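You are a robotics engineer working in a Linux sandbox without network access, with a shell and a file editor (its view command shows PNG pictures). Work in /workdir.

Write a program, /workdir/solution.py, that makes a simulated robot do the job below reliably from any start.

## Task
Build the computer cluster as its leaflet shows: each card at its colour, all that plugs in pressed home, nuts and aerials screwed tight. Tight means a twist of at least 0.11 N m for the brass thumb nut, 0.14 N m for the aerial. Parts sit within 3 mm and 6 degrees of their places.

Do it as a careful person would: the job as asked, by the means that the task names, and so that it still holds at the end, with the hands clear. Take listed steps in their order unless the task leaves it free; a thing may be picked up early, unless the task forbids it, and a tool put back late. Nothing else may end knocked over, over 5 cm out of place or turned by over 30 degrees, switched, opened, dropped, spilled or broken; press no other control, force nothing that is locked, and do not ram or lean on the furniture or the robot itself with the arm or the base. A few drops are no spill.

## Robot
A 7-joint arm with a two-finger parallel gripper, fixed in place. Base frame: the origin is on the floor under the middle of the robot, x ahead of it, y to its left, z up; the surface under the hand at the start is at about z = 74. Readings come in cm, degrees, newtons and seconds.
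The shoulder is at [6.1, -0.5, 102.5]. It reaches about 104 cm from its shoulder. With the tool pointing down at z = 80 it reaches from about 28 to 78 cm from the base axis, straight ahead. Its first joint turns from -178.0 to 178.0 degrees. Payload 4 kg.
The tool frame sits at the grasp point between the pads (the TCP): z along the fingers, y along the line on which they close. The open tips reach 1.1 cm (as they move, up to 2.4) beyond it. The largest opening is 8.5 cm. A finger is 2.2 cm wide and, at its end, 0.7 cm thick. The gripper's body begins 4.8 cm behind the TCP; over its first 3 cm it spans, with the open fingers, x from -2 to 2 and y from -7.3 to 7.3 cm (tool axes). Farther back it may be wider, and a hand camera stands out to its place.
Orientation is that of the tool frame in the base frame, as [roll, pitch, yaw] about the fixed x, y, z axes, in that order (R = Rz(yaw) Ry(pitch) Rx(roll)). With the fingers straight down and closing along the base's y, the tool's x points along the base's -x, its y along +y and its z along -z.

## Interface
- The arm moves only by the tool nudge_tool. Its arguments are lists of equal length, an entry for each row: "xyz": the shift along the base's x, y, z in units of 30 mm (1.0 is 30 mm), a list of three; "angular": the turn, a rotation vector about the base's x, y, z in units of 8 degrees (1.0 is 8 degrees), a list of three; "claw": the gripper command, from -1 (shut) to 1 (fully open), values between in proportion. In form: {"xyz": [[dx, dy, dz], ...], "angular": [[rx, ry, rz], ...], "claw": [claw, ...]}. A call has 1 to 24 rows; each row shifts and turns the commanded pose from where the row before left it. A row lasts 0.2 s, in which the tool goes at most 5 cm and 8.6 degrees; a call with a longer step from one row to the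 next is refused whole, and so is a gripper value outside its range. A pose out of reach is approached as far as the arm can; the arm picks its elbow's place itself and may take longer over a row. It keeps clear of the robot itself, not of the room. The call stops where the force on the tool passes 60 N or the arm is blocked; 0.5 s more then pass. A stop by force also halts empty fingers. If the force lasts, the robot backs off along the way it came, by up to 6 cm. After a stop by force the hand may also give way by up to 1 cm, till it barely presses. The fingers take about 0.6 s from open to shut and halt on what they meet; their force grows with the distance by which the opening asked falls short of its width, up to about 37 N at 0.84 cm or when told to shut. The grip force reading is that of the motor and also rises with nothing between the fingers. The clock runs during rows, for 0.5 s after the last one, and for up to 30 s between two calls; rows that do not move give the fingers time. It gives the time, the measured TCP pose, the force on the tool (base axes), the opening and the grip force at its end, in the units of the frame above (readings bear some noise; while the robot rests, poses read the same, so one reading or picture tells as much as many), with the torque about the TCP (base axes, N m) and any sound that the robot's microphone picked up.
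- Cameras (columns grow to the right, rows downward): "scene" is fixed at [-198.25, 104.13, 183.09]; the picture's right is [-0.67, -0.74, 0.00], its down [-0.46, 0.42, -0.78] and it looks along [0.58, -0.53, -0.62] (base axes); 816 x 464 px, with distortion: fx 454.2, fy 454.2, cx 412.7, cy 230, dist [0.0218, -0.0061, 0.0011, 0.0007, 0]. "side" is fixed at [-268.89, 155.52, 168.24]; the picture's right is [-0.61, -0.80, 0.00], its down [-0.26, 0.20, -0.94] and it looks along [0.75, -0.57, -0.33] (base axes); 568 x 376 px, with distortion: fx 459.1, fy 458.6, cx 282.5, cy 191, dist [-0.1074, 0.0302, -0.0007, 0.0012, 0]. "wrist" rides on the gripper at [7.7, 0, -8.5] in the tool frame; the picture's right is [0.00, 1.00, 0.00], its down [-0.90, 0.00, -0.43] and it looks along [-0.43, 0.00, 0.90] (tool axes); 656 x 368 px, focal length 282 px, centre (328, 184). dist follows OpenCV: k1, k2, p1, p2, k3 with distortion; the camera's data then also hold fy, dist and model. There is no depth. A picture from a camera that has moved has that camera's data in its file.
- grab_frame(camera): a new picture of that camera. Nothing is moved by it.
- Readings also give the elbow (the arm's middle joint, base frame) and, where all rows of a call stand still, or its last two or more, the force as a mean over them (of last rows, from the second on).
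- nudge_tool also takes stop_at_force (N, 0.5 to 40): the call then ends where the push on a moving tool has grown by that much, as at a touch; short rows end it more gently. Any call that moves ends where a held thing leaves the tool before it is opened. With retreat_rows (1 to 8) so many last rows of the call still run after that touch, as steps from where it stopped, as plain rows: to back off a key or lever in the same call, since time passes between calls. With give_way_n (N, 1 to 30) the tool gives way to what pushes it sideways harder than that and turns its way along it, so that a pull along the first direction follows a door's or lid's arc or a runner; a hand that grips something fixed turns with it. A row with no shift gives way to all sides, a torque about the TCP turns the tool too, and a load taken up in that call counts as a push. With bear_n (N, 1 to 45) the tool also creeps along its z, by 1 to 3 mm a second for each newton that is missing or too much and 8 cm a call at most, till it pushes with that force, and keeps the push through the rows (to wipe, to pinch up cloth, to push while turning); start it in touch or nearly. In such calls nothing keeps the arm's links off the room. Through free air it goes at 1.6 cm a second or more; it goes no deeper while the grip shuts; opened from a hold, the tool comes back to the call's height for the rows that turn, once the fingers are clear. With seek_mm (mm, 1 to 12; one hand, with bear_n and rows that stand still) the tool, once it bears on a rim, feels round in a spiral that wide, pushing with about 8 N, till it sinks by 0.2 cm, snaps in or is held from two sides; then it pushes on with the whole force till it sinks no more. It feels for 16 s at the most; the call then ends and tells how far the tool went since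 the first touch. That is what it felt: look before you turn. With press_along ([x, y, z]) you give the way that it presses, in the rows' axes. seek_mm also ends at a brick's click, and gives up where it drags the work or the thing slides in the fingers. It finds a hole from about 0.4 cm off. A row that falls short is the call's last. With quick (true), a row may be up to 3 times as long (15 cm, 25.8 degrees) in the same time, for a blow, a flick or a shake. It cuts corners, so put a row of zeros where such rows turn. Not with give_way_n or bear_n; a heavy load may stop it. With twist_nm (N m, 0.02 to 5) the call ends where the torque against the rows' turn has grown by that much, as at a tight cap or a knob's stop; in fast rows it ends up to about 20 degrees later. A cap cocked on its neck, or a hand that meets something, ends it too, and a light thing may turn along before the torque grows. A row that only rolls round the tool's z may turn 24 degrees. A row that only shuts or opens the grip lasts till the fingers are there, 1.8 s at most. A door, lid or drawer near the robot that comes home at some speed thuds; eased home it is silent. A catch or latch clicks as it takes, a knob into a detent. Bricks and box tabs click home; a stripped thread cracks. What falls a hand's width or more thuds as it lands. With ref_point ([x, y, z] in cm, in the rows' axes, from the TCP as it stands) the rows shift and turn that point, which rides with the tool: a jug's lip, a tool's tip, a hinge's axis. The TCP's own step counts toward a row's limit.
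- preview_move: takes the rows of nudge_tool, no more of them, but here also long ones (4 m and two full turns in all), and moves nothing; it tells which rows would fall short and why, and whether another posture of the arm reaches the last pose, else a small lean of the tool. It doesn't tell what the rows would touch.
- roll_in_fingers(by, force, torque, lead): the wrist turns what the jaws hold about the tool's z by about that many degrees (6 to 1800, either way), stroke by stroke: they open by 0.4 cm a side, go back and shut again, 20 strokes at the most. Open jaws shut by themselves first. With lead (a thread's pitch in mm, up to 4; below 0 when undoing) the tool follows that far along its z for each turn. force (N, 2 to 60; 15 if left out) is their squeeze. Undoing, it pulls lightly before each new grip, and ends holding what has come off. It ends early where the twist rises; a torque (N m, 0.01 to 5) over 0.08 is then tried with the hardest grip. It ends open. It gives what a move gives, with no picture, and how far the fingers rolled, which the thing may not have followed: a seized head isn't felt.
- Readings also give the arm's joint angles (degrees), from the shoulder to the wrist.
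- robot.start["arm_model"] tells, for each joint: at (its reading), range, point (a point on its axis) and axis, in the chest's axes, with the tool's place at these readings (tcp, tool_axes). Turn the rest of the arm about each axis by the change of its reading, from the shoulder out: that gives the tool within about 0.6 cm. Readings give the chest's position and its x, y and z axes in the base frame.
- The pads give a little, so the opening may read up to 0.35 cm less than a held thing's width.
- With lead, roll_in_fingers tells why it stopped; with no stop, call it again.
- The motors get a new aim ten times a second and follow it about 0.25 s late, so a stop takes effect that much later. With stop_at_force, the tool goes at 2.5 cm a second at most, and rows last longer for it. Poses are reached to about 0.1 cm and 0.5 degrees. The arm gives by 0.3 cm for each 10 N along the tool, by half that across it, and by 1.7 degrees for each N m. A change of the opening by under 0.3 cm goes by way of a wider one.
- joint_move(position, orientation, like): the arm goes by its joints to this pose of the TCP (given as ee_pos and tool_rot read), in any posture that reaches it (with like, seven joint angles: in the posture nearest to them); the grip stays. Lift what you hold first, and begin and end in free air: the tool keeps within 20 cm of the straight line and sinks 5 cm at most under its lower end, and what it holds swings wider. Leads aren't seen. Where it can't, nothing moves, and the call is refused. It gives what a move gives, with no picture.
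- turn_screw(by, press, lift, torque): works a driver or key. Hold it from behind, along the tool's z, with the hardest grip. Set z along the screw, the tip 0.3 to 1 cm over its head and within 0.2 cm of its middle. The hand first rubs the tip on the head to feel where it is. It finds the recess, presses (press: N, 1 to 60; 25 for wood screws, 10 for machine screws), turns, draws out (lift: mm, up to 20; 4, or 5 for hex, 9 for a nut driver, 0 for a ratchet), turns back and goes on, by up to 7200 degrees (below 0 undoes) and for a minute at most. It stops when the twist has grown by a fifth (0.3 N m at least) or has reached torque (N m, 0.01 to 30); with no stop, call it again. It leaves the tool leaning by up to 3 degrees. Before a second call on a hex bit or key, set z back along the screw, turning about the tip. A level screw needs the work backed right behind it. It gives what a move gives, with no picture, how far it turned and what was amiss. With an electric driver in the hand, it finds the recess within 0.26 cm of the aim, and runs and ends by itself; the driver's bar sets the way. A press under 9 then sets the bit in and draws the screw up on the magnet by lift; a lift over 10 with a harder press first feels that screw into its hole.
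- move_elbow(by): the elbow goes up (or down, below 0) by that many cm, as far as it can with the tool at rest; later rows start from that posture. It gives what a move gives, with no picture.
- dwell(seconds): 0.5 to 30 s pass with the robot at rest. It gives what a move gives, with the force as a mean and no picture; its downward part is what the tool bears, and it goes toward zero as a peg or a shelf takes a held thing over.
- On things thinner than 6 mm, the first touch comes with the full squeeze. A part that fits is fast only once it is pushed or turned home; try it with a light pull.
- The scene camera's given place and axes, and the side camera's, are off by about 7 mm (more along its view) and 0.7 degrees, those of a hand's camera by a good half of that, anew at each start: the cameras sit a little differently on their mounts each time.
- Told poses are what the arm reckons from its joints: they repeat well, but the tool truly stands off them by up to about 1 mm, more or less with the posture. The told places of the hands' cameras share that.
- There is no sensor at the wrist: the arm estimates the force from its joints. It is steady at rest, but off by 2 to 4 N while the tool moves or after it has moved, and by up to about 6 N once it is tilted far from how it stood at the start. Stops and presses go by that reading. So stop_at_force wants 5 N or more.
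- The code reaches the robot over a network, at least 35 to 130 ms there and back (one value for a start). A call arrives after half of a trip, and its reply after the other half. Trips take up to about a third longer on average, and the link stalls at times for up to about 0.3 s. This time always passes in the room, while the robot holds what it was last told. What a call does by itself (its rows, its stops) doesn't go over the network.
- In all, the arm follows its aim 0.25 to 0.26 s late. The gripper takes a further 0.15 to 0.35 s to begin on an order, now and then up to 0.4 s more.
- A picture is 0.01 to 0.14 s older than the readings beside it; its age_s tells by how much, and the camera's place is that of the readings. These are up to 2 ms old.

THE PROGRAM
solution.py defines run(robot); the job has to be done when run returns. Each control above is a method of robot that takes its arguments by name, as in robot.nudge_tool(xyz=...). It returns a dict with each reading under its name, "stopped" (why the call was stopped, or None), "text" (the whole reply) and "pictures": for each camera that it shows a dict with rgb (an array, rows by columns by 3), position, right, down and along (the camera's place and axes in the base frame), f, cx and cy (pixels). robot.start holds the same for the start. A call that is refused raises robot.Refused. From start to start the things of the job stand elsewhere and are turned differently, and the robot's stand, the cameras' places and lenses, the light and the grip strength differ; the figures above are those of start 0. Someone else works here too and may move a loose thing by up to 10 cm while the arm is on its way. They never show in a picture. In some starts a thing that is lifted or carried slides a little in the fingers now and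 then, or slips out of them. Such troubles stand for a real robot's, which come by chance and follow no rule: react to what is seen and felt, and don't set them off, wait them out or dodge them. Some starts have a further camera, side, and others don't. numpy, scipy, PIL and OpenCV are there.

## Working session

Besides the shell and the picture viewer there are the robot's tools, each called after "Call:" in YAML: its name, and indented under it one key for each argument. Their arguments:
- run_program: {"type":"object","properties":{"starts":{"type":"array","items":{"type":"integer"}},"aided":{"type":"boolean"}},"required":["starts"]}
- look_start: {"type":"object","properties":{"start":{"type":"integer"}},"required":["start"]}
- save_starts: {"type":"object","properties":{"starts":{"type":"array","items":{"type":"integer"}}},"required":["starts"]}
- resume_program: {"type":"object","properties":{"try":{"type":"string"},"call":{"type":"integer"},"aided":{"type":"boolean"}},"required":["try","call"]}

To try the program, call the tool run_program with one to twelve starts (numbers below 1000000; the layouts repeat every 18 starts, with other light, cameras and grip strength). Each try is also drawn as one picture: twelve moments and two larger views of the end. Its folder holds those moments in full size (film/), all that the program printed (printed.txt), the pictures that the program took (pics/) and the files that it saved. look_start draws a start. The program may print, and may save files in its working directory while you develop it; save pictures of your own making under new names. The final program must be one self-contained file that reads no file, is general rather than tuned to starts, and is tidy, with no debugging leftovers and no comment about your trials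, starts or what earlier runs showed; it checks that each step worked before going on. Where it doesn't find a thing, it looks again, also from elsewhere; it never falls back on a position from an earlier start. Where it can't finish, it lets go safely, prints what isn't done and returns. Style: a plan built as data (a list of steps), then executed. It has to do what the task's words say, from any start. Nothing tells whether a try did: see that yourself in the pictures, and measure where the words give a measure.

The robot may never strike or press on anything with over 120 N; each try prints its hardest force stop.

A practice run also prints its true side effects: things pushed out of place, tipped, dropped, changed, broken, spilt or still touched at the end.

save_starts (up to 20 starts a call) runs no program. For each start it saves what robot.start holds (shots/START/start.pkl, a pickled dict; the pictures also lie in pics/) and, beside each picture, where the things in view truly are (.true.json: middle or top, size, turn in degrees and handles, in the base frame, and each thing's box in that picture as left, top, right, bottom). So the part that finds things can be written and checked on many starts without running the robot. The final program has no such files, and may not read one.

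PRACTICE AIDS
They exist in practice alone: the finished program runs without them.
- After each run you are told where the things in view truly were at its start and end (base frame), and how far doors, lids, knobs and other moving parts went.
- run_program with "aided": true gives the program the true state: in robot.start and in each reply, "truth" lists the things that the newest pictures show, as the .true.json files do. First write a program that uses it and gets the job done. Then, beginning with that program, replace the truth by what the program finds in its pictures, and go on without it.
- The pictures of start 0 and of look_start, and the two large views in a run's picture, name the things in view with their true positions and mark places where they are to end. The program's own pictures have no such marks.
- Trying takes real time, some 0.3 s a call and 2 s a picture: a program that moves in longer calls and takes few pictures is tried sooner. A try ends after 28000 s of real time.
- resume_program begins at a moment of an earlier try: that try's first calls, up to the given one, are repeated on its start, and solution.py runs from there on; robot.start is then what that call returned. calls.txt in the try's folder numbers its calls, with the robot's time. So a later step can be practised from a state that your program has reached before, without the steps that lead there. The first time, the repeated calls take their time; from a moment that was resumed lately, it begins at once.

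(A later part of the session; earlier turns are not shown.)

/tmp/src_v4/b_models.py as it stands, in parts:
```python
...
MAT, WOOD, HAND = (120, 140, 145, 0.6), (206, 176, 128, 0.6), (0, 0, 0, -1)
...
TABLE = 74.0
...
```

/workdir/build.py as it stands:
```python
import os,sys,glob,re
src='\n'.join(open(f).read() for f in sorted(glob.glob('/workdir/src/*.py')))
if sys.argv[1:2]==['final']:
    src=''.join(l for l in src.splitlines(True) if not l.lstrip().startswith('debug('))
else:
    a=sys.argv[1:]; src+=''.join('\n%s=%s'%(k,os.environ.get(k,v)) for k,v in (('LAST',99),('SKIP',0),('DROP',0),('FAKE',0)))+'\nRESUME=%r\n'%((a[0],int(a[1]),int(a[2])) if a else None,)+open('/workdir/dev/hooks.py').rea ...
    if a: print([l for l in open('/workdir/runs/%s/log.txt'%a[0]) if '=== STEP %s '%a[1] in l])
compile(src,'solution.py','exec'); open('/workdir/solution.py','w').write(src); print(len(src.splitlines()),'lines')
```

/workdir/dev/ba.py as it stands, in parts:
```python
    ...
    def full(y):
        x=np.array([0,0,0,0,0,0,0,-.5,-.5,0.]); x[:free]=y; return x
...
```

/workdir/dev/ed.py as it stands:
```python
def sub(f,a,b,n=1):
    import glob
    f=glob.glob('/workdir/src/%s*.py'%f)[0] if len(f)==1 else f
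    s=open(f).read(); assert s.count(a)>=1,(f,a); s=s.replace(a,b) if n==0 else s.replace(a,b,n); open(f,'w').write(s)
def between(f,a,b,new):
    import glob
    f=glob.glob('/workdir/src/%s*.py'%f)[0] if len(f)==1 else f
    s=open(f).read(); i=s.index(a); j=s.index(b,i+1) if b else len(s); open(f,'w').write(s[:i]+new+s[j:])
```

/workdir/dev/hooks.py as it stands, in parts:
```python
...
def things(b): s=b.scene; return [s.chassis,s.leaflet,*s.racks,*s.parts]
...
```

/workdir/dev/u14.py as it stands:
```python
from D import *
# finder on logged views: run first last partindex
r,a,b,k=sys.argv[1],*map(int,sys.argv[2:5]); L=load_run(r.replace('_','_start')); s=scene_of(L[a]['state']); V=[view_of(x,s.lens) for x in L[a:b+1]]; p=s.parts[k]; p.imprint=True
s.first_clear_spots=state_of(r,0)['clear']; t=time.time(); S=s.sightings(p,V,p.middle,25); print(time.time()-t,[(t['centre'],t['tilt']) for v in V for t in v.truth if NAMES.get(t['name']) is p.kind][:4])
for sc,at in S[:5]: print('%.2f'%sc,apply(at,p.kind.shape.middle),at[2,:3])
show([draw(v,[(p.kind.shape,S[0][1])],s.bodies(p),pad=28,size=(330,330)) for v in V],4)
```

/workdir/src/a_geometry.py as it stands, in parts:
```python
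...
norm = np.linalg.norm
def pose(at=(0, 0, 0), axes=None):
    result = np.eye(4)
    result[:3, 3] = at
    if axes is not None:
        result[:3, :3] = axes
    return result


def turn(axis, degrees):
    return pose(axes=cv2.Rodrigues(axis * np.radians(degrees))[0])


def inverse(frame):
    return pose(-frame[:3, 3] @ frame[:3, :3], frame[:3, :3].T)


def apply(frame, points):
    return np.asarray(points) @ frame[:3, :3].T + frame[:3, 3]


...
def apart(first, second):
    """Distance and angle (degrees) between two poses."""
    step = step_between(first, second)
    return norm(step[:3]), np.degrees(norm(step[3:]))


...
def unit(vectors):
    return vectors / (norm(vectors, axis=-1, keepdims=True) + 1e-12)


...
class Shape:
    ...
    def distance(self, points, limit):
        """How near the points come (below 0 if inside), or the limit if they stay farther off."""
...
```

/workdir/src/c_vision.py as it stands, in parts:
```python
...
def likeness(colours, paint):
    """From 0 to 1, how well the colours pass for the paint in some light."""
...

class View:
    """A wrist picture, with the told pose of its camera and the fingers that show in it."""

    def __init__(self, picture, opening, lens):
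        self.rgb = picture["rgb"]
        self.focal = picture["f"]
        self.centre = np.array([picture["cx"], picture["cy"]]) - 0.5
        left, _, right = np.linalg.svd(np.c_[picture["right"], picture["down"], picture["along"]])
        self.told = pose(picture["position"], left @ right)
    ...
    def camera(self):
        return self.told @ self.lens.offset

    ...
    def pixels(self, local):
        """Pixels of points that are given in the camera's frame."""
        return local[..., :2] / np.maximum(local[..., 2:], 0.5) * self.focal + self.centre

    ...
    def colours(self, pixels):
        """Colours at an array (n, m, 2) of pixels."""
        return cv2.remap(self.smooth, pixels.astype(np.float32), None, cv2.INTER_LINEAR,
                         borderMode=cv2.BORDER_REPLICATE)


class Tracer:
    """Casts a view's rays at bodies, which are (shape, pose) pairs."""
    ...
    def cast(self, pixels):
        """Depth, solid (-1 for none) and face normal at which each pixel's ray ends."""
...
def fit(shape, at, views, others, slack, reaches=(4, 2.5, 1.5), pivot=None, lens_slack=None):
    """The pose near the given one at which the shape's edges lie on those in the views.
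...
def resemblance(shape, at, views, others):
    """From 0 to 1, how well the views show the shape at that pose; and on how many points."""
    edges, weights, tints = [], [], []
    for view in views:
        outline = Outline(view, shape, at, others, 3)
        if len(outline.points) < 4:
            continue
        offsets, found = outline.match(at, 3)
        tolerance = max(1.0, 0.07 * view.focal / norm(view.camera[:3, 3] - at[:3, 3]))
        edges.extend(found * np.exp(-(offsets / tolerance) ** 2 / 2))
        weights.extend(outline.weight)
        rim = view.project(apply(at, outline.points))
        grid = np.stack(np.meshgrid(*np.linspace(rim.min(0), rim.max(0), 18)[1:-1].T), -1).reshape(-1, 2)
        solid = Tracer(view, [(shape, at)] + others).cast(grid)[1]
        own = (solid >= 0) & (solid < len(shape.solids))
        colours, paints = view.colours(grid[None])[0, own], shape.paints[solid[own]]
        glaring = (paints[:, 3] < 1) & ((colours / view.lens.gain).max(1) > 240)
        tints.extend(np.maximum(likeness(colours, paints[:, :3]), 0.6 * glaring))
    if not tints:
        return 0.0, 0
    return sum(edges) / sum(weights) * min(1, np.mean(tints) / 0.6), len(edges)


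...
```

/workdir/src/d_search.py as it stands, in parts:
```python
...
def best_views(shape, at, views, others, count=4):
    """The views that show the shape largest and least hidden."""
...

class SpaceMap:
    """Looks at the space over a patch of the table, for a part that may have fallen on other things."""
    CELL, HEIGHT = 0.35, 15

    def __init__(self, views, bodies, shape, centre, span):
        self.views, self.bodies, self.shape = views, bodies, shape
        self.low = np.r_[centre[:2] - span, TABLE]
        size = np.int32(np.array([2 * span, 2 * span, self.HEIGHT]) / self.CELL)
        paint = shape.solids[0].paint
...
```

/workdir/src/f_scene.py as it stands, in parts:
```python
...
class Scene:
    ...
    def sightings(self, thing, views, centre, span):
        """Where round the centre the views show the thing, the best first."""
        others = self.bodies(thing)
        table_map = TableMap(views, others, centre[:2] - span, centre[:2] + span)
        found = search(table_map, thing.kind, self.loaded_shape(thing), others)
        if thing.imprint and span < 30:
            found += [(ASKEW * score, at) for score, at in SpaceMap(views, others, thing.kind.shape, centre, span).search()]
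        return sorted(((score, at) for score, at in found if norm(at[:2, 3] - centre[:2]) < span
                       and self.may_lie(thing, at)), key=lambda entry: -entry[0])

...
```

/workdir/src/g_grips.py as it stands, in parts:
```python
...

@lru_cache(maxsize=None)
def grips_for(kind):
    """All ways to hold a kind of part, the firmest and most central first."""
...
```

View /workdir/v/a.png

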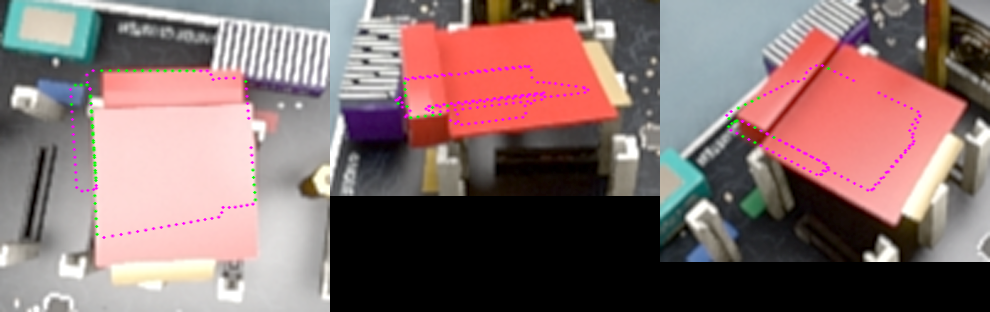

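```bash
cd /workdir/dev && cat > e3.py <<'EOF'
from ed import *
between('c','''@lru_cache(maxsize=None)
def likeness_table''','''class View:''','''def likeness_in_glare(colours, paint):
    """The likeness, allowing that bright colours may be washed out by a reflection."""
    bright = colours.max(-1, keepdims=True) > 200
    return np.max([likeness(np.maximum(colours - bright * np.float32(veil), 0), paint) * (1 - veil / 500)
                   for veil in (0, 50, 100, 150)], axis=0)


@lru_cache(maxsize=None)
def likeness_table(paint, measure=likeness):
    """The likeness of 64 x 64 x 64 colours to a paint, from 0 to 255."""
    return np.uint8(255 * measure(5 * np.indices((64,) * 3, np.float32).reshape(3, -1).T, np.float32(paint[:3])))


''')
sub('c','np.maximum(likeness(colours, paints[:, :3]), 0.6 * glaring)','np.maximum(likeness_in_glare(colours, paints[:, :3]), 0.6 * glaring)')
between('d','class SpaceMap',None,'''class Silhouettes:
    """Looks in several views at once for a part in any pose, as it may have fallen on other things."""

    def __init__(self, views, bodies, shape):
        self.views, self.bodies, self.shape = views, bodies, shape
        self.chance = np.random.default_rng(0)
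        paint = shape.solids[0].paint
        self.clues = [self.clues_in(view, paint) for view in views]
        points, self.normals = self.skin(paint, 150)
        self.centre = points.mean(0)
        self.points = points - self.centre

    def skin(self, paint, count):
        """Points all over the part's surface where it has the paint, with their normals."""
        hulls = [ConvexHull(solid.corners) for solid in self.shape.solids if solid.paint == paint]
        triangles = np.vstack([hull.points[hull.simplices] for hull in hulls])
        areas = np.cumsum(norm(np.cross(*(triangles[:, k] - triangles[:, 0] for k in (1, 2))), axis=1))
        which = np.searchsorted(areas, (np.arange(count) + 0.5) * areas[-1] / count)
        points = np.einsum("nc,nck->nk", self.chance.dirichlet([0.8] * 3, count), triangles[which])
        normals = np.vstack([hull.equations[:, :3] for hull in hulls])[which]
        bare = [self.shape.distance(point[None], 1) > 0 for point in points + 0.001 * normals]
        return np.float32(points[bare]), np.float32(normals[bare])

    def clues_in(self, view, paint):
        """For each pixel, how much more it looks like the paint than like what is known there; and that one's depth."""
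        tracer, (height, width) = Tracer(view, self.bodies), view.rgb.shape[:2]
        casts = [tracer.cast(row)[:2] for row in np.mgrid[:width:2, :height:2].T + 0.5]
        depth, solid = (np.repeat(np.repeat(image, 2, 0), 2, 1)[:height, :width] for image in zip(*casts))
        known = np.zeros((height, width), np.uint8)
        for expected in {tuple(row) for row in tracer.paints}:
            mask = cv2.dilate(np.uint8((tracer.paints == expected).all(1))[solid], np.ones((5, 5)))
            for other in (MAT, WOOD) if expected == MAT else (expected,):
                known = np.maximum(known, mask * likeness_table(other)[view.colour_index])
        own, known = likeness_table(paint, likeness_in_glare)[view.colour_index] / 255, known / 255
        return cv2.merge([np.float32((own - known - 0.04) / (own + known + 0.1)), np.float32(np.minimum(depth, 999))])

    def read(self, points):
        """For each view, its camera's place, and the clue at each point with whether that point is in sight."""
        for view, image in zip(self.views, self.clues):
            local = apply(np.float32(inverse(view.camera)), np.float32(points))
            clue, depth = cv2.split(cv2.remap(image, np.float32(view.pixels(local)), None, cv2.INTER_NEAREST))
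            yield view.camera[:3, 3], clue, depth > np.maximum(local[..., 2], 1)

    def seeds(self, centre, span, count):
        """The spots over the table that look most like the part from all sides."""
        steps = np.arange(-span, span, 0.35)
        cells = np.stack(np.meshgrid(steps, steps, np.arange(0.3, 14, 0.35)), -1) + [*centre[:2], TABLE]
        merits = np.zeros(cells.shape[:3])
        for level in range(cells.shape[2]):
            _, clues, shown = map(np.array, zip(*self.read(cells[:, :, level])))
            merits[..., level] = ((clues * shown).sum(0) - 1) / (shown.sum(0) + 1)
        merits, seeds = uniform_filter(merits, 3), []
        cells, merits = cells[merits > -0.15], merits[merits > -0.15]
        while len(cells) and len(seeds) < count:
            seeds.append(cells[merits.argmax()])
            farther = norm(cells - seeds[-1], axis=1) > self.shape.radius
            cells, merits = cells[farther], merits[farther]
        return seeds

    def cover(self, places, axes):
        """For each of many poses, the sum of the clues within the part's silhouettes."""
        points, total = self.points @ axes.swapaxes(1, 2) + places[:, None], 0
        for eye, clue, shown in self.read(points):
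            facing = np.einsum("nk,nkj->nj", unit(eye - places), axes) @ self.normals.T
            total += (np.maximum(facing, 0) * np.where(points[..., 2] < TABLE - 0.1, -1, clue * shown)).mean(1)
        return total

    def climb(self, seed, groups=6, size=50):
        """The poses near the seed that cover most clues, each the best of a group of random walkers."""
        count, chance = groups * size, self.chance
        axes = Rotation.from_quat(chance.normal(size=(count, 4))).as_matrix()
        places, scores = np.tile(seed, (count, 1)), np.full(count, -np.inf)
        for stride in np.geomspace(0.6, 0.03, 45):
            turned = Rotation.from_rotvec(chance.normal(0, stride, (count, 3))).as_matrix() @ axes
            shifted = places + chance.normal(0, 0.4 * stride * self.shape.radius, (count, 3))
            tried = self.cover(shifted, turned)
            better = tried > scores
            axes[better], places[better], scores[better] = turned[better], shifted[better], tried[better]
            ranks = np.argsort(-scores.reshape(groups, size))[:, np.arange(size) % (size * 3 // 4)]
            kept = (ranks + size * np.arange(groups)[:, None]).ravel()
            axes, places, scores = axes[kept], places[kept], scores[kept]
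        return [(scores[k], pose(places[k], axes[k])) for k in range(0, count, size)]

    def search(self, centre, span):
        """The poses at which the views show the part, with their scores."""
        guesses, tried, found = [], [], []
        for seed in self.seeds(centre, span, 5):
            guesses += self.climb(seed)
        for _, guess in sorted(guesses, key=lambda entry: -entry[0]):
            views = best_views(self.shape, guess @ pose(-self.centre), self.views, self.bodies)
            if views and len(tried) < 16 and all(np.greater(apart(guess, at), (0.7, 15)).any() for at in tried):
                for flip in (pose(), *(turn(axis, 180) for axis in np.eye(3))):
                    tried.append(guess @ flip)
                    at = fit(self.shape, tried[-1] @ pose(-self.centre), views, self.bodies,
                             (1, 1, 1, 20, 20, 20), (7, 5, 4, 3, 2), guess)
                    score, points = resemblance(self.shape, at, views, self.bodies)
                    found.append((score * points / (points + 15), at))
        return found
''')
sub('f','SpaceMap(views, others, thing.kind.shape, centre, span).search()]','Silhouettes(views, others, thing.kind.shape).search(centre, span)]')
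EOF
python e3.py; python u14.py 015_18 23 25 1; rm -f ../v/a.png; python u14.py 015_18 56 58 6; grep -h -A3 "SETBACK.*left the tool" ../runs/015_start2[58]/log.txt ../runs/014_start{18,25}/log.txt | cut -c1-50
```

```text
4.439570665359497 [([55.0, 24.6, 75.2], 40), ([55.0, 24.6, 75.2], 40), ([55.0, 24.6, 75.2], 40)]
0.39 [55.095 24.627 75.027] [-0.043 -0.629  0.776]
0.39 [55.096 24.629 75.028] [0.044 0.628 0.777]
0.39 [55.089 24.626 75.022] [-0.035 -0.634  0.772]
0.39 [55.09  24.625 75.019] [0.036 0.634 0.773]
0.39 [54.848 24.718 75.192] [0.    0.7   0.714]
5.670780181884766 [([39.3, 46.3, 80.4], 86), ([39.3, 46.3, 80.4], 86), ([39.3, 46.3, 80.4], 86)]
0.48 [39.254 46.436 80.353] [-0.994  0.09   0.062]
0.48 [39.254 46.436 80.351] [-0.994  0.09   0.061]
0.41 [39.255 46.442 80.431] [ 0.994 -0.09   0.062]
0.41 [39.255 46.442 80.431] [ 0.994 -0.09   0.062]
0.38 [39.263 46.481 80.356] [ 0.995 -0.079  0.065]
 568 p74 c320 SETBACK thumb nut stopped in row 4: 
 582 p79 c331 inspect thumb nut 0.66 at [35.04 33.
 582 p79 c331 plan thumb nut cost 0.72 w2.2 grip [
 586 p80 c333 follow thumb nut 0.66 d [ 0.02  0.02
--
 111 p18 c51 SETBACK power module stopped in row 1
 122 p21 c59 pocket power module 0.02 d [ 0.07 -0.
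 129 p23 c63 inspect power module 0.51 at [43.11 2
 129 p23 c63 plan power module cost 1.71 w2.5 grip
--
1120 p94 c410 SETBACK boot stick stopped in row 9:
1130 p97 c417 pocket boot stick 0.05 d [-0.01  0. 
1130 p97 c417 pocket boot stick hidden
1130 p97 c417 pocket boot stick hidden
--
  80 p16 c39 SETBACK power module stopped in row 1
  93 p19 c47 pocket power module 0.06 d [-0.13  0.
  93 p19 c47 pocket yellow card hidden
  93 p19 c47 pocket yellow card hidden
--
 217 p27 c89 SETBACK dust filter stopped in row 1:
 228 p30 c96 pocket dust filter hidden
 270 p39 c115 pocket dust filter 0.01 d [-0.11  0.
 307 p48 c134 pocket dust filter 0.01 d [-0.15 -0.
```

```bash
cd /workdir/dev && python u14.py 015_28 95 97 13 | head -3; python u14.py 014_25 28 30 2 | head -3; python u14.py 014_18 17 19 0 | head -3; cd .. && SKIP=4 DROP=0.55 python build.py
```

```text
3.020646810531616 [([40.8, 51.5, 84.6], 0), ([38.4, 53.7, 84.6], 1), ([19.6, 48.9, 74.4], 90), ([17.4, 53.3, 76.2], 0)]
0.53 [19.61  48.919 74.385] [-1. -0. -0.]
0.48 [19.612 48.989 74.385] [-1. -0. -0.]
2078 lines
Traceback (most recent call last):
  File "/workdir/dev/u14.py", line 4, in <module>
    s.first_clear_spots=state_of(r,0)['clear']; t=time.time(); S=s.sightings(p,V,p.middle,25); print(time.time()-t,[(t['centre'],t['tilt']) for v in V for t in v.truth if NAMES.get(t['name']) is p.kind][:4])
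                                                                                                                                                                ^^^^^^^
TypeError: 'NoneType' object is not iterable
Traceback (most recent call last):
  File "/workdir/dev/u14.py", line 4, in <module>
    s.first_clear_spots=state_of(r,0)['clear']; t=time.time(); S=s.sightings(p,V,p.middle,25); print(time.time()-t,[(t['centre'],t['tilt']) for v in V for t in v.truth if NAMES.get(t['name']) is p.kind][:4])
                                                                                                                                                                ^^^^^^^
TypeError: 'NoneType' object is not iterable
```

Call:
run_program:
  starts: [100,101,102,103,104,105,106,107,108]
  aided: true

```text
start 100: the program ran to its end; ended at 2094 s after 1100 calls; force stops 0; side effects: none; picture: runs/017_start100/film.png
truly, at the start (base frame, cm): cluster chassis middle [42.0, 51.5, 79.6], turned -46.0 degrees; dust filter middle [68.4, 32.7, 77.9], turned -45.0 degrees; cluster fan middle [74.3, 21.8, 77.0], turned 125.0 degrees; locking bar middle [10.0, 51.9, 74.4], turned 113.0 degrees; red computer card middle [29.0, 69.3, 78.6], turned -45.0 degrees; yellow computer card middle [23.9, 74.4, 78.6], turned -45.0 degrees; green computer card middle [31.6, 66.7, 78.6], turned -45.0 degrees; blue computer card middle [26.5, 71.8, 78.6], turned -45.0 degrees; storage drive middle [62.8, 38.3, 78.3], turned -45.0 degrees; storage drive middle [65.6, 35.5, 78.3], turned -45.0 degrees; power module middle [43.1, 29.7, 75.7], turned -100.0 degrees; radio module middle [60.8, 8.7, 75.3], turned 81.0 degrees; aerial middle [60.8, 25.5, 78.9],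 turned -45.0 degrees; brass thumb nut middle [36.2, 34.3, 74.6], turned -4.0 degrees; aerial middle [63.6, 22.6, 78.9], turned -45.0 degrees
truly, at the end (base frame, cm): cluster chassis middle [41.5, 49.3, 79.6], turned -43.0 degrees; dust filter middle [31.6, 58.4, 78.6], turned -43.0 degrees; cluster fan middle [34.0, 56.3, 78.1], turned 137.0 degrees; locking bar middle [40.6, 48.4, 84.0], turned 137.0 degrees; red computer card middle [38.0, 52.6, 79.4], turned -43.0 degrees; yellow computer card middle [40.4, 50.4, 79.4], turned -43.0 degrees; green computer card middle [27.9, 62.6, 75.7], turned -157.0 degrees; blue computer card middle [39.4, 67.6, 74.9], turned -136.0 degrees; storage drive middle [51.4, 40.3, 79.0], turned -43.0 degrees; storage drive middle [49.2, 42.3, 79.0], turned -43.0 degrees; power module middle [21.6, 45.6, 75.3], turned -139.0 degrees; radio module middle [40.7, 40.7, 76.5], turned 138.0 degrees; aerial middle [36.8, 63.8, 81.7], turned 154.0 degrees; brass thumb nut middle [36.2, 34.3, 74.6], turned -4.0 degrees; aerial middle [56.3, 45.8, 81.7], turned 45.0 degrees; cluster leaflet middle [63.2, 64.3, 87.3], turned -43.0 degrees
power module: DROPPED
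power module: it cannot be put there as it is held
power module: it could not be turned upright
power module: it could not be turned upright
SKIPPED the power module could not be put in
radio module: DROPPED
drive: DROPPED
drive: DROPPED
drive: it did not go in
yellow card: DROPPED
green card: DROPPED
green card: no grip was found for it
green card: no grip was found for it
green card: no grip was found for it
SKIPPED the green card could not be put in
blue card: DROPPED
blue card: no grip was found for it
blue card: no grip was found for it
blue card: no grip was found for it
SKIPPED the blue card could not be put in
thumb nut: no grip was found for it
thumb nut: no grip was found for it
thumb nut: no grip was found for it
thumb nut: no grip was found for it
SKIPPED the thumb nut could not be put in
thumb nut: no grip was found for it
thumb nut: no grip was found for it
thumb nut: no grip was found for it
thumb nut: no grip was found for it
SKIPPED the thumb nut could not be put in
boot stick: DROPPED
boot stick: no grip was found for it
boot stick: no grip was found for it
boot stick: the boot stick was not found
SKIPPED the boot stick could not be put in
aerial: DROPPED
aerial: DROPPED
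The cluster is built.

start 101: the program ran to its end; ended at 1616 s after 908 calls; force stops 0; side effects: none; picture: runs/017_start101/film.png
truly, at the start (base frame, cm): cluster chassis middle [34.6, 40.3, 79.6], turned -45.0 degrees; dust filter middle [61.4, 25.6, 77.9], turned -45.0 degrees; cluster fan middle [41.2, 54.2, 77.0], turned -87.0 degrees; locking bar middle [6.0, 61.8, 74.4], turned 115.0 degrees; red computer card middle [21.9, 62.2, 78.6], turned -45.0 degrees; boot stick middle [3.1, 53.5, 76.2], turned -45.0 degrees; yellow computer card middle [16.8, 67.3, 78.6], turned -45.0 degrees; boot stick middle [5.5, 51.1, 76.2], turned -45.0 degrees; green computer card middle [24.5, 59.7, 78.6], turned -45.0 degrees; boot stick middle [7.9, 48.6, 76.2], turned -45.0 degrees; blue computer card middle [19.4, 64.8, 78.6], turned -45.0 degrees; boot stick middle [10.3, 46.2, 76.2], turned -45.0 degrees; storage drive middle [55.7, 31.3, 78.3], turned -45.0 degrees; storage drive middle [58.5, 28.4, 78.3], turned -45.0 degrees; power module middle [49.0, 46.4, 75.7], turned -67.0 degrees; radio module middle [34.7, 8.7, 75.3], turned -111.0 degrees
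truly, at the end (base frame, cm): cluster chassis middle [34.6, 40.1, 79.6], turned -45.0 degrees; dust filter middle [25.0, 49.5, 78.6], turned -45.0 degrees; cluster fan middle [27.3, 47.3, 78.1], turned -45.0 degrees; locking bar middle [33.5, 39.1, 84.0], turned 135.0 degrees; red computer card middle [23.0, 62.4, 76.6], turned 135.0 degrees; yellow computer card middle [33.5, 41.2, 79.4], turned -45.0 degrees; boot stick middle [36.7, 40.0, 84.6], turned -45.0 degrees; green computer card middle [35.8, 38.9, 79.4], turned -45.0 degrees; boot stick middle [7.9, 48.6, 76.2], turned -45.0 degrees; blue computer card middle [38.0, 36.7, 79.4], turned -45.0 degrees; boot stick middle [39.0, 37.7, 84.6], turned -45.0 degrees; storage drive middle [59.0, 34.6, 78.0], turned -44.0 degrees; storage drive middle [58.5, 28.4, 78.3], turned -45.0 degrees; power module middle [26.0, 38.9, 76.9], turned 135.0 degrees; radio module middle [33.4, 31.5, 76.5], turned 135.0 degrees; brass thumb nut middle [39.1, 33.6, 85.5], turned -82.0 degrees
power module: DROPPED
dust filter: DROPPED
drive: DROPPED
drive: the drive was not found
drive: no grip was found for it
drive: no grip was found for it
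SKIPPED the drive could not be put in
drive: no grip was found for it
drive: no grip was found for it
drive: no grip was found for it
drive: no grip was found for it
SKIPPED the drive could not be put in
red card: DROPPED
red card: no grip was found for it
red card: no grip was found for it
red card: no grip was found for it
SKIPPED the red card could not be put in
yellow card: DROPPED
green card: DROPPED
blue card: DROPPED
thumb nut: DROPPED
thumb nut: DROPPED
aerial: DROPPED
aerial: it is not in its place
aerial: DROPPED
The cluster is built.

start 102: the program ran to its end; ended at 1732 s after 969 calls; force stops 0; side effects: none; picture: runs/017_start102/film.png
truly, at the start (base frame, cm): cluster chassis middle [41.7, 33.2, 79.6], turned -45.0 degrees; dust filter middle [68.4, 18.5, 77.9], turned -45.0 degrees; cluster fan middle [32.0, 22.9, 77.0], turned 141.0 degrees; locking bar middle [39.9, 9.0, 74.4], turned 137.0 degrees; red computer card middle [29.0, 55.1, 78.6], turned -45.0 degrees; boot stick middle [10.2, 46.4, 76.2], turned -45.0 degrees; yellow computer card middle [23.9, 60.2, 78.6], turned -45.0 degrees; boot stick middle [12.6, 44.0, 76.2], turned -45.0 degrees; green computer card middle [31.6, 52.6, 78.6], turned -45.0 degrees; boot stick middle [15.0, 41.6, 76.2], turned -45.0 degrees; blue computer card middle [26.5, 57.7, 78.6], turned -45.0 degrees; boot stick middle [17.4, 39.2, 76.2], turned -45.0 degrees; storage drive middle [62.8, 24.2, 78.3], turned -45.0 degrees; storage drive middle [65.6, 21.4, 78.3], turned -45.0 degrees; power module middle [57.6, 36.7, 75.7], turned 176.0 degrees; radio module middle [62.8, 1.7, 75.3], turned 121.0 degrees
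truly, at the end (base frame, cm): cluster chassis middle [41.7, 33.2, 79.6], turned -45.0 degrees; dust filter middle [32.2, 42.7, 78.6], turned 135.0 degrees; cluster fan middle [34.5, 40.4, 78.1], turned -45.0 degrees; locking bar middle [40.8, 32.3, 84.0], turned 135.0 degrees; red computer card middle [38.4, 36.6, 79.4], turned -45.0 degrees; boot stick middle [10.2, 46.4, 76.2], turned -44.0 degrees; yellow computer card middle [40.6, 34.4, 79.4], turned -45.0 degrees; boot stick middle [12.6, 44.0, 76.2], turned -45.0 degrees; green computer card middle [42.9, 32.1, 79.4], turned -45.0 degrees; boot stick middle [15.0, 41.6, 76.2], turned -45.0 degrees; blue computer card middle [45.2, 29.8, 79.4], turned -45.0 degrees; storage drive middle [49.1, 25.9, 79.0], turned -45.0 degrees; storage drive middle [51.2, 23.8, 79.0], turned -45.0 degrees; power module middle [33.1, 32.1, 76.9], turned -45.0 degrees; radio module middle [40.5, 24.7, 76.5], turned -45.0 degrees; brass thumb nut middle [46.2, 26.7, 85.5], turned -45.0 degrees
radio module: DROPPED
radio module: it was not where it had been seen
radio module: it was not where it had been seen
dust filter: DROPPED
fan: DROPPED
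red card: DROPPED
red card: it cannot be put there as it is held
yellow card: DROPPED
boot stick: stopped in row 7: the held thing left the tool; the commanded pose is now the measured one
boot stick: no grip was found for it
boot stick: no grip was found for it
boot stick: no grip was found for it
SKIPPED the boot stick could not be put in
boot stick: no grip was found for it
boot stick: no grip was found for it
boot stick: no grip was found for it
boot stick: no grip was found for it
SKIPPED the boot stick could not be put in
boot stick: no grip was found for it
boot stick: no grip was found for it
boot stick: no grip was found for it
boot stick: no grip was found for it
SKIPPED the boot stick could not be put in
boot stick: no grip was found for it
boot stick: no grip was found for it
boot stick: no grip was found for it
boot stick: no grip was found for it
SKIPPED the boot stick could not be put in
aerial: DROPPED
aerial: the aerial was not found
aerial: the aerial was not found
aerial: it found no way there; nothing moved
SKIPPED the aerial could not be put in
aerial: it found no way there; nothing moved
aerial: it found no way there; nothing moved
aerial: it found no way there; nothing moved
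aerial: it found no way there; nothing moved
SKIPPED the aerial could not be put in
The cluster is built.

start 103: the program ran to its end; ended at 1544 s after 847 calls; force stops 0; side effects: none; picture: runs/017_start103/film.png
truly, at the start (base frame, cm): cluster chassis middle [48.8, 40.3, 79.6], turned -45.0 degrees; dust filter middle [75.5, 25.6, 77.9], turned -45.0 degrees; cluster fan middle [54.3, 53.3, 77.0], turned 23.0 degrees; locking bar middle [37.5, 29.0, 74.4], turned -45.0 degrees; red computer card middle [36.1, 62.2, 78.6], turned -45.0 degrees; boot stick middle [17.3, 53.5, 76.2], turned -45.0 degrees; yellow computer card middle [31.0, 67.3, 78.6], turned -45.0 degrees; boot stick middle [19.7, 51.1, 76.2], turned -45.0 degrees; green computer card middle [38.6, 59.7, 78.6], turned -45.0 degrees; boot stick middle [22.1, 48.6, 76.2], turned -45.0 degrees; blue computer card middle [33.5, 64.8, 78.6], turned -45.0 degrees; boot stick middle [24.5, 46.2, 76.2], turned -45.0 degrees; storage drive middle [69.9, 31.3, 78.3], turned -45.0 degrees; storage drive middle [72.7, 28.4, 78.3], turned -45.0 degrees; power module middle [69.2, 8.2, 75.7], turned -102.0 degrees; radio module middle [40.6, 30.1, 75.3], turned -45.0 degrees
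truly, at the end (base frame, cm): cluster chassis middle [48.8, 40.3, 79.6], turned -45.0 degrees; dust filter middle [39.4, 49.8, 78.6], turned -45.0 degrees; cluster fan middle [41.6, 47.6, 78.1], turned 135.0 degrees; locking bar middle [47.8, 39.3, 84.0], turned -45.0 degrees; red computer card middle [45.5, 43.7, 79.4], turned -45.0 degrees; boot stick middle [48.8, 42.4, 84.6], turned -45.0 degrees; yellow computer card middle [47.8, 41.4, 79.4], turned -45.0 degrees; boot stick middle [19.7, 51.1, 76.2], turned -45.0 degrees; green computer card middle [48.3, 55.5, 75.7], turned 21.0 degrees; boot stick middle [53.3, 37.9, 84.6], turned -45.0 degrees; blue computer card middle [52.3, 36.9, 79.4], turned -45.0 degrees; boot stick middle [46.4, 44.7, 84.6], turned -45.0 degrees; storage drive middle [58.3, 30.8, 79.0], turned -45.0 degrees; storage drive middle [56.2, 33.0, 79.0], turned 135.0 degrees; power module middle [40.3, 39.1, 76.9], turned 135.0 degrees; radio module middle [47.6, 31.8, 76.5], turned -45.0 degrees
power module: DROPPED
fan: DROPPED
fan: it did not go in
drive: DROPPED
drive: stopped in row 5: the held thing left the tool; the commanded pose is now the measured one
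yellow card: DROPPED
green card: DROPPED
green card: no grip was found for it
green card: no grip was found for it
green card: no grip was found for it
SKIPPED the green card could not be put in
blue card: stopped in row 1: the held thing left the tool; the commanded pose is now the measured one
locking bar: DROPPED
locking bar: no grip was found for it
locking bar: no grip was found for it
locking bar: no grip was found for it
SKIPPED the locking bar could not be put in
boot stick: DROPPED
aerial: DROPPED
aerial: it is not in its place
aerial: no grip was found for it
aerial: no grip was found for it
SKIPPED the aerial could not be put in
aerial: no grip was found for it
aerial: no grip was found for it
aerial: no grip was found for it
aerial: no grip was found for it
SKIPPED the aerial could not be put in
The cluster is built.

start 104: the program ran to its end; ended at 2597 s after 1459 calls; force stops 0; side effects: none; picture: runs/017_start104/film.png
truly, at the start (base frame, cm): cluster chassis middle [41.7, 33.2, 79.6], turned -45.0 degrees; dust filter middle [68.4, 18.5, 77.9], turned -45.0 degrees; cluster fan middle [60.7, 3.3, 77.0], turned -152.0 degrees; locking bar middle [30.2, 20.0, 74.4], turned -41.0 degrees; red computer card middle [29.0, 55.1, 78.6], turned -45.0 degrees; boot stick middle [10.2, 46.4, 76.2], turned -45.0 degrees; yellow computer card middle [23.9, 60.2, 78.6], turned -45.0 degrees; boot stick middle [12.6, 44.0, 76.2], turned -45.0 degrees; green computer card middle [31.6, 52.6, 78.6], turned -45.0 degrees; boot stick middle [15.0, 41.6, 76.2], turned -45.0 degrees; blue computer card middle [26.5, 57.7, 78.6], turned -45.0 degrees; boot stick middle [17.4, 39.2, 76.2], turned -45.0 degrees; storage drive middle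 [62.8, 24.2, 78.3], turned -45.0 degrees; storage drive middle [65.6, 21.4, 78.3], turned -45.0 degrees; power module middle [74.6, 5.1, 75.7], turned 128.0 degrees; radio module middle [61.1, 34.7, 75.3], turned 166.0 degrees
truly, at the end (base frame, cm): cluster chassis middle [41.7, 33.2, 79.6], turned -45.0 degrees; dust filter middle [32.3, 42.7, 78.6], turned -45.0 degrees; cluster fan middle [34.5, 40.4, 78.1], turned -45.0 degrees; locking bar middle [40.7, 32.3, 84.0], turned -45.0 degrees; red computer card middle [38.4, 36.6, 79.4], turned -45.0 degrees; yellow computer card middle [40.7, 34.3, 79.4], turned -45.0 degrees; boot stick middle [41.6, 35.3, 84.6], turned -45.0 degrees; green computer card middle [42.9, 32.0, 79.4], turned -45.0 degrees; boot stick middle [46.2, 30.7, 84.6], turned -45.0 degrees; blue computer card middle [45.2, 29.7, 79.4], turned -45.0 degrees; boot stick middle [43.9, 33.1, 84.6], turned -45.0 degrees; storage drive middle [62.8, 24.2, 78.3], turned -45.0 degrees; storage drive middle [49.0, 25.9, 79.0], turned 135.0 degrees; power module middle [74.6, 5.1, 75.7], turned 128.0 degrees; radio module middle [40.5, 24.6, 76.5], turned 135.0 degrees; aerial middle [51.1, 25.9, 81.2], turned 4.0 degrees
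power module: the power module was not found
power module: the power module was not found
power module: the power module was not found
power module: the power module was not found
SKIPPED the power module could not be put in
radio module: DROPPED
drive: DROPPED
drive: it is not home
drive: it is not home
drive: it is not home
SKIPPED the drive could not be put in
drive: it is not home
drive: it is not home
drive: it is not home
drive: it is not home
SKIPPED the drive could not be put in
yellow card: DROPPED
green card: DROPPED
locking bar: the fingers did not close on it as they should
thumb nut: DROPPED
thumb nut: it cannot be put there as it is held
boot stick: DROPPED
boot stick: it was not where it had been seen
aerial: DROPPED
aerial: the aerial was not found
aerial: the aerial was not found
aerial: the aerial was not found
SKIPPED the aerial could not be put in
The cluster is built.

start 105: the program ran to its end; ended at 2152 s after 1241 calls; force stops 0; side effects: none; picture: runs/017_start105/film.png
truly, at the start (base frame, cm): cluster chassis middle [45.3, 36.8, 79.6], turned -45.0 degrees; dust filter middle [72.0, 22.1, 77.9], turned -45.0 degrees; cluster fan middle [77.9, 6.0, 77.0], turned -47.0 degrees; locking bar middle [34.9, 18.8, 74.4], turned -52.0 degrees; red computer card middle [32.5, 58.7, 78.6], turned -45.0 degrees; boot stick middle [13.7, 49.9, 76.2], turned -45.0 degrees; yellow computer card middle [27.5, 63.8, 78.6], turned -45.0 degrees; boot stick middle [16.1, 47.5, 76.2], turned -45.0 degrees; green computer card middle [35.1, 56.1, 78.6], turned -45.0 degrees; boot stick middle [18.5, 45.1, 76.2], turned -45.0 degrees; blue computer card middle [30.0, 61.2, 78.6], turned -45.0 degrees; boot stick middle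 [20.9, 42.7, 76.2], turned -45.0 degrees; storage drive middle [66.3, 27.7, 78.3], turned -45.0 degrees; storage drive middle [69.2, 24.9, 78.3], turned -45.0 degrees; power module middle [62.4, -3.2, 75.7], turned -142.0 degrees; radio module middle [47.4, 4.8, 75.3], turned 11.0 degrees
truly, at the end (base frame, cm): cluster chassis middle [45.1, 36.4, 79.6], turned -44.0 degrees; dust filter middle [35.4, 45.7, 78.6], turned -44.0 degrees; cluster fan middle [37.7, 43.5, 78.1], turned 136.0 degrees; locking bar middle [44.1, 35.5, 84.0], turned 137.0 degrees; red computer card middle [41.7, 39.7, 79.4], turned -44.0 degrees; boot stick middle [42.6, 40.8, 84.6], turned -44.0 degrees; yellow computer card middle [44.0, 37.5, 79.4], turned -44.0 degrees; boot stick middle [47.3, 36.4, 84.7], turned -43.0 degrees; green computer card middle [46.3, 35.3, 79.4], turned -44.0 degrees; boot stick middle [44.9, 38.6, 84.6], turned -44.0 degrees; blue computer card middle [48.7, 33.1, 79.4], turned -44.0 degrees; boot stick middle [49.6, 34.2, 84.6], turned -43.0 degrees; storage drive middle [54.8, 27.2, 79.0], turned -44.0 degrees; storage drive middle [52.6, 29.3, 79.0], turned -44.0 degrees; power module middle [36.5, 35.0, 76.9], turned -44.0 degrees; radio module middle [44.1, 27.8, 76.5], turned 136.0 degrees
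power module: stopped in row 2: the held thing left the tool; the commanded pose is now the measured one
radio module: DROPPED
dust filter: DROPPED
dust filter: it could not be turned upright
fan: DROPPED
drive: stopped in row 1: the held thing left the tool; the commanded pose is now the measured one
drive: DROPPED
drive: it is not home
drive: it is not home
drive: it is not home
SKIPPED the drive could not be put in
red card: DROPPED
red card: it did not go in
locking bar: DROPPED
locking bar: it cannot be put there as it is held
locking bar: it cannot be put there as it is held
thumb nut: DROPPED
boot stick: DROPPED
aerial: DROPPED
aerial: it was not where it had been seen
aerial: DROPPED
The cluster is built.

start 106: the program ran to its end; ended at 1941 s after 1058 calls; force stops 0; side effects: none; picture: runs/017_start106/film.png
truly, at the start (base frame, cm): cluster chassis middle [45.3, 43.8, 79.6], turned -45.0 degrees; dust filter middle [72.0, 29.1, 77.9], turned -45.0 degrees; cluster fan middle [58.2, 50.3, 77.0], turned 45.0 degrees; locking bar middle [33.8, 31.5, 74.4], turned -24.0 degrees; red computer card middle [32.5, 65.7, 78.6], turned -45.0 degrees; boot stick middle [13.7, 57.0, 76.2], turned -45.0 degrees; yellow computer card middle [27.5, 70.8, 78.6], turned -45.0 degrees; boot stick middle [16.1, 54.6, 76.2], turned -45.0 degrees; green computer card middle [35.1, 63.2, 78.6], turned -45.0 degrees; boot stick middle [18.5, 52.2, 76.2], turned -45.0 degrees; blue computer card middle [30.0, 68.3, 78.6], turned -45.0 degrees; boot stick middle [20.9, 49.8, 76.2], turned -45.0 degrees; storage drive middle [66.3, 34.8, 78.3], turned -45.0 degrees; storage drive middle [69.2, 32.0, 78.3], turned -45.0 degrees; power module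 middle [64.5, 2.0, 75.7], turned -60.0 degrees; radio module middle [39.8, 21.3, 75.3], turned -145.0 degrees
truly, at the end (base frame, cm): cluster chassis middle [45.3, 43.8, 79.6], turned -45.0 degrees; dust filter middle [35.9, 53.3, 78.6], turned -45.0 degrees; cluster fan middle [38.1, 51.1, 78.1], turned -45.0 degrees; locking bar middle [44.3, 42.8, 84.0], turned 135.0 degrees; red computer card middle [42.0, 47.2, 79.4], turned -45.0 degrees; yellow computer card middle [44.2, 44.9, 79.4], turned -45.0 degrees; green computer card middle [46.5, 42.6, 79.4], turned -45.0 degrees; blue computer card middle [48.8, 40.4, 79.4], turned -45.0 degrees; storage drive middle [54.8, 34.3, 79.0], turned -45.0 degrees; storage drive middle [52.6, 36.5, 79.0], turned 135.0 degrees; power module middle [36.7, 42.6, 76.9], turned 135.0 degrees; radio module middle [44.1, 35.3, 76.5], turned 134.0 degrees; aerial middle [41.2, 58.4, 81.7], turned 90.0 degrees; aerial middle [46.7, 31.0, 75.6], turned 97.0 degrees
power module: DROPPED
drive: DROPPED
drive: stopped in row 4: the held thing left the tool; the commanded pose is now the measured one
red card: DROPPED
yellow card: DROPPED
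green card: DROPPED
green card: it cannot be put there as it is held
green card: it is not home
thumb nut: DROPPED
boot stick: DROPPED
boot stick: stopped in row 5: the force on the tool changed by as much as was asked; the commanded pose now lies on the row's line, as far along as the tool got
boot stick: stopped in row 6: the force on the tool changed by as much as was asked; the commanded pose now lies on the row's line, as far along as the tool got
boot stick: stopped in row 6: the force on the tool changed by as much as was asked; the commanded pose now lies on the row's line, as far along as the tool got
SKIPPED the boot stick could not be put in
aerial: it was not where it had been seen
aerial: DROPPED
aerial: it was not where it had been seen
aerial: the aerial was not found
SKIPPED the aerial could not be put in
The cluster is built.

start 107: the program ran to its end; ended at 2522 s after 1337 calls; force stops 0; side effects: none; picture: runs/017_start107/film.png
truly, at the start (base frame, cm): cluster chassis middle [38.2, 43.8, 79.6], turned -45.0 degrees; dust filter middle [64.9, 29.1, 77.9], turned -45.0 degrees; cluster fan middle [77.1, 38.6, 77.0], turned -47.0 degrees; locking bar middle [9.9, 45.4, 74.4], turned -36.0 degrees; red computer card middle [25.5, 65.7, 78.6], turned -45.0 degrees; boot stick middle [6.6, 57.0, 76.2], turned -45.0 degrees; yellow computer card middle [20.4, 70.8, 78.6], turned -45.0 degrees; boot stick middle [9.1, 54.6, 76.2], turned -45.0 degrees; green computer card middle [28.0, 63.2, 78.6], turned -45.0 degrees; boot stick middle [11.5, 52.2, 76.2], turned -45.0 degrees; blue computer card middle [22.9, 68.3, 78.6], turned -45.0 degrees; boot stick middle [13.9, 49.8, 76.2], turned -45.0 degrees; storage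 drive middle [59.3, 34.8, 78.3], turned -45.0 degrees; storage drive middle [62.1, 32.0, 78.3], turned -45.0 degrees; power module middle [28.3, 30.7, 75.7], turned -28.0 degrees; radio module middle [58.0, 9.5, 75.3], turned -14.0 degrees
truly, at the end (base frame, cm): cluster chassis middle [38.1, 43.9, 79.6], turned -45.0 degrees; dust filter middle [41.5, 47.8, 77.9], turned 46.0 degrees; cluster fan middle [31.0, 51.1, 78.1], turned -45.0 degrees; locking bar middle [37.2, 42.8, 84.0], turned 135.0 degrees; red computer card middle [34.8, 47.2, 79.4], turned -45.0 degrees; yellow computer card middle [19.2, 73.3, 75.3], turned -45.0 degrees; boot stick middle [42.5, 41.6, 84.6], turned 135.0 degrees; green computer card middle [39.3, 42.7, 79.4], turned -45.0 degrees; boot stick middle [11.5, 52.2, 76.2], turned -45.0 degrees; blue computer card middle [41.6, 40.5, 79.4], turned -45.0 degrees; boot stick middle [40.3, 43.8, 84.6], turned 135.0 degrees; storage drive middle [47.6, 34.4, 79.0], turned -45.0 degrees; storage drive middle [45.5, 36.5, 79.0], turned -45.0 degrees; power module middle [29.6, 42.6, 76.9], turned 135.0 degrees; radio module middle [37.0, 35.3, 76.5], turned 136.0 degrees; brass thumb nut middle [42.7, 37.4, 85.5], turned 13.0 degrees
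radio module: the fingers did not close on it as they should
dust filter: DROPPED
dust filter: no grip was found for it
dust filter: no grip was found for it
dust filter: no grip was found for it
SKIPPED the dust filter could not be put in
fan: DROPPED
fan: no grip was found for it
fan: no grip was found for it
red card: stopped in row 1: the held thing left the tool; the commanded pose is now the measured one
yellow card: DROPPED
yellow card: no grip was found for it
yellow card: no grip was found for it
yellow card: no grip was found for it
SKIPPED the yellow card could not be put in
green card: DROPPED
locking bar: DROPPED
locking bar: it cannot be put there as it is held
locking bar: stopped in row 1: the held thing left the tool; the commanded pose is now the measured one
thumb nut: DROPPED
thumb nut: the fingers did not close on it as they should
boot stick: DROPPED
boot stick: it was not where it had been seen
boot stick: it was not where it had been seen
boot stick: DROPPED
boot stick: it is not home
boot stick: DROPPED
boot stick: it did not go in
aerial: it found no way there; nothing moved
aerial: it found no way there; nothing moved
aerial: it found no way there; nothing moved
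aerial: it found no way there; nothing moved
SKIPPED the aerial could not be put in
aerial: it found no way there; nothing moved
The cluster is built.

start 108: the program ran to its end; ended at 2027 s after 1084 calls; force stops 0; side effects: none; picture: runs/017_start108/film.png
truly, at the start (base frame, cm): cluster chassis middle [41.4, 45.3, 79.6], turned -58.0 degrees; dust filter middle [64.9, 29.1, 77.9], turned -45.0 degrees; cluster fan middle [32.8, 30.0, 77.0], turned -121.0 degrees; locking bar middle [11.9, 61.1, 74.4], turned 155.0 degrees; red computer card middle [25.5, 65.7, 78.6], turned -45.0 degrees; boot stick middle [6.6, 57.0, 76.2], turned -45.0 degrees; yellow computer card middle [20.4, 70.8, 78.6], turned -45.0 degrees; boot stick middle [9.1, 54.6, 76.2], turned -45.0 degrees; green computer card middle [28.0, 63.2, 78.6], turned -45.0 degrees; boot stick middle [11.5, 52.2, 76.2], turned -45.0 degrees; blue computer card middle [22.9, 68.3, 78.6], turned -45.0 degrees; boot stick middle [13.9, 49.8, 76.2], turned -45.0 degrees; storage drive middle [59.3, 34.8, 78.3], turned -45.0 degrees; storage drive middle [62.1, 32.0, 78.3], turned -45.0 degrees; power module middle [57.5, 9.7, 75.7], turned 84.0 degrees; radio module middle [72.1, 22.3, 75.3], turned 122.0 degrees
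truly, at the end (base frame, cm): cluster chassis middle [41.4, 45.3, 79.6], turned -58.0 degrees; dust filter middle [34.3, 56.7, 78.6], turned -58.0 degrees; cluster fan middle [35.8, 53.8, 78.4], turned -58.0 degrees; locking bar middle [40.3, 44.6, 84.0], turned 122.0 degrees; red computer card middle [38.9, 49.3, 79.4], turned -58.0 degrees; yellow computer card middle [40.3, 47.7, 78.9], turned -58.0 degrees; boot stick middle [9.1, 54.6, 76.2], turned -45.0 degrees; green computer card middle [42.3, 43.9, 79.4], turned -58.0 degrees; boot stick middle [11.5, 52.2, 76.2], turned -45.0 degrees; blue computer card middle [44.0, 41.2, 79.4], turned -58.0 degrees; boot stick middle [13.9, 49.8, 76.2], turned -45.0 degrees; storage drive middle [47.7, 33.4, 79.3], turned -58.0 degrees; storage drive middle [62.1, 32.0, 78.3], turned -45.0 degrees; power module middle [32.8, 46.0, 76.9], turned 122.0 degrees; radio module middle [38.3, 37.3, 76.5], turned -58.0 degrees; brass thumb nut middle [36.1, 51.2, 85.5], turned 19.0 degrees
power module: DROPPED
fan: DROPPED
fan: the fan was not found
fan: no grip was found for it
fan: no grip was found for it
SKIPPED the fan could not be put in
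drive: DROPPED
drive: stopped in row 1: the arm was blocked (hand on something outside); the commanded pose is now the measured one
drive: it was not where it had been seen
drive: it was not where it had been seen
SKIPPED the drive could not be put in
drive: stopped in row 1: the arm was blocked (hand on something outside); the commanded pose is now the measured one
drive: it was not where it had been seen
drive: it was not where it had been seen
drive: the fingers did not close on it as they should
SKIPPED the drive could not be put in
yellow card: DROPPED
yellow card: it is not home
yellow card: it was not where it had been seen
yellow card: it was not where it had been seen
SKIPPED the yellow card could not be put in
green card: DROPPED
green card: the green card was not found
locking bar: DROPPED
thumb nut: DROPPED
boot stick: DROPPED
boot stick: it found no way there; nothing moved
boot stick: it found no way there; nothing moved
boot stick: it found no way there; nothing moved
SKIPPED the boot stick could not be put in
boot stick: it found no way there; nothing moved
boot stick: it found no way there; nothing moved
boot stick: it found no way there; nothing moved
boot stick: it found no way there; nothing moved
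SKIPPED the boot stick could not be put in
boot stick: it found no way there; nothing moved
boot stick: it found no way there; nothing moved
boot stick: it found no way there; nothing moved
boot stick: it found no way there; nothing moved
SKIPPED the boot stick could not be put in
aerial: DROPPED
The cluster is built.
```

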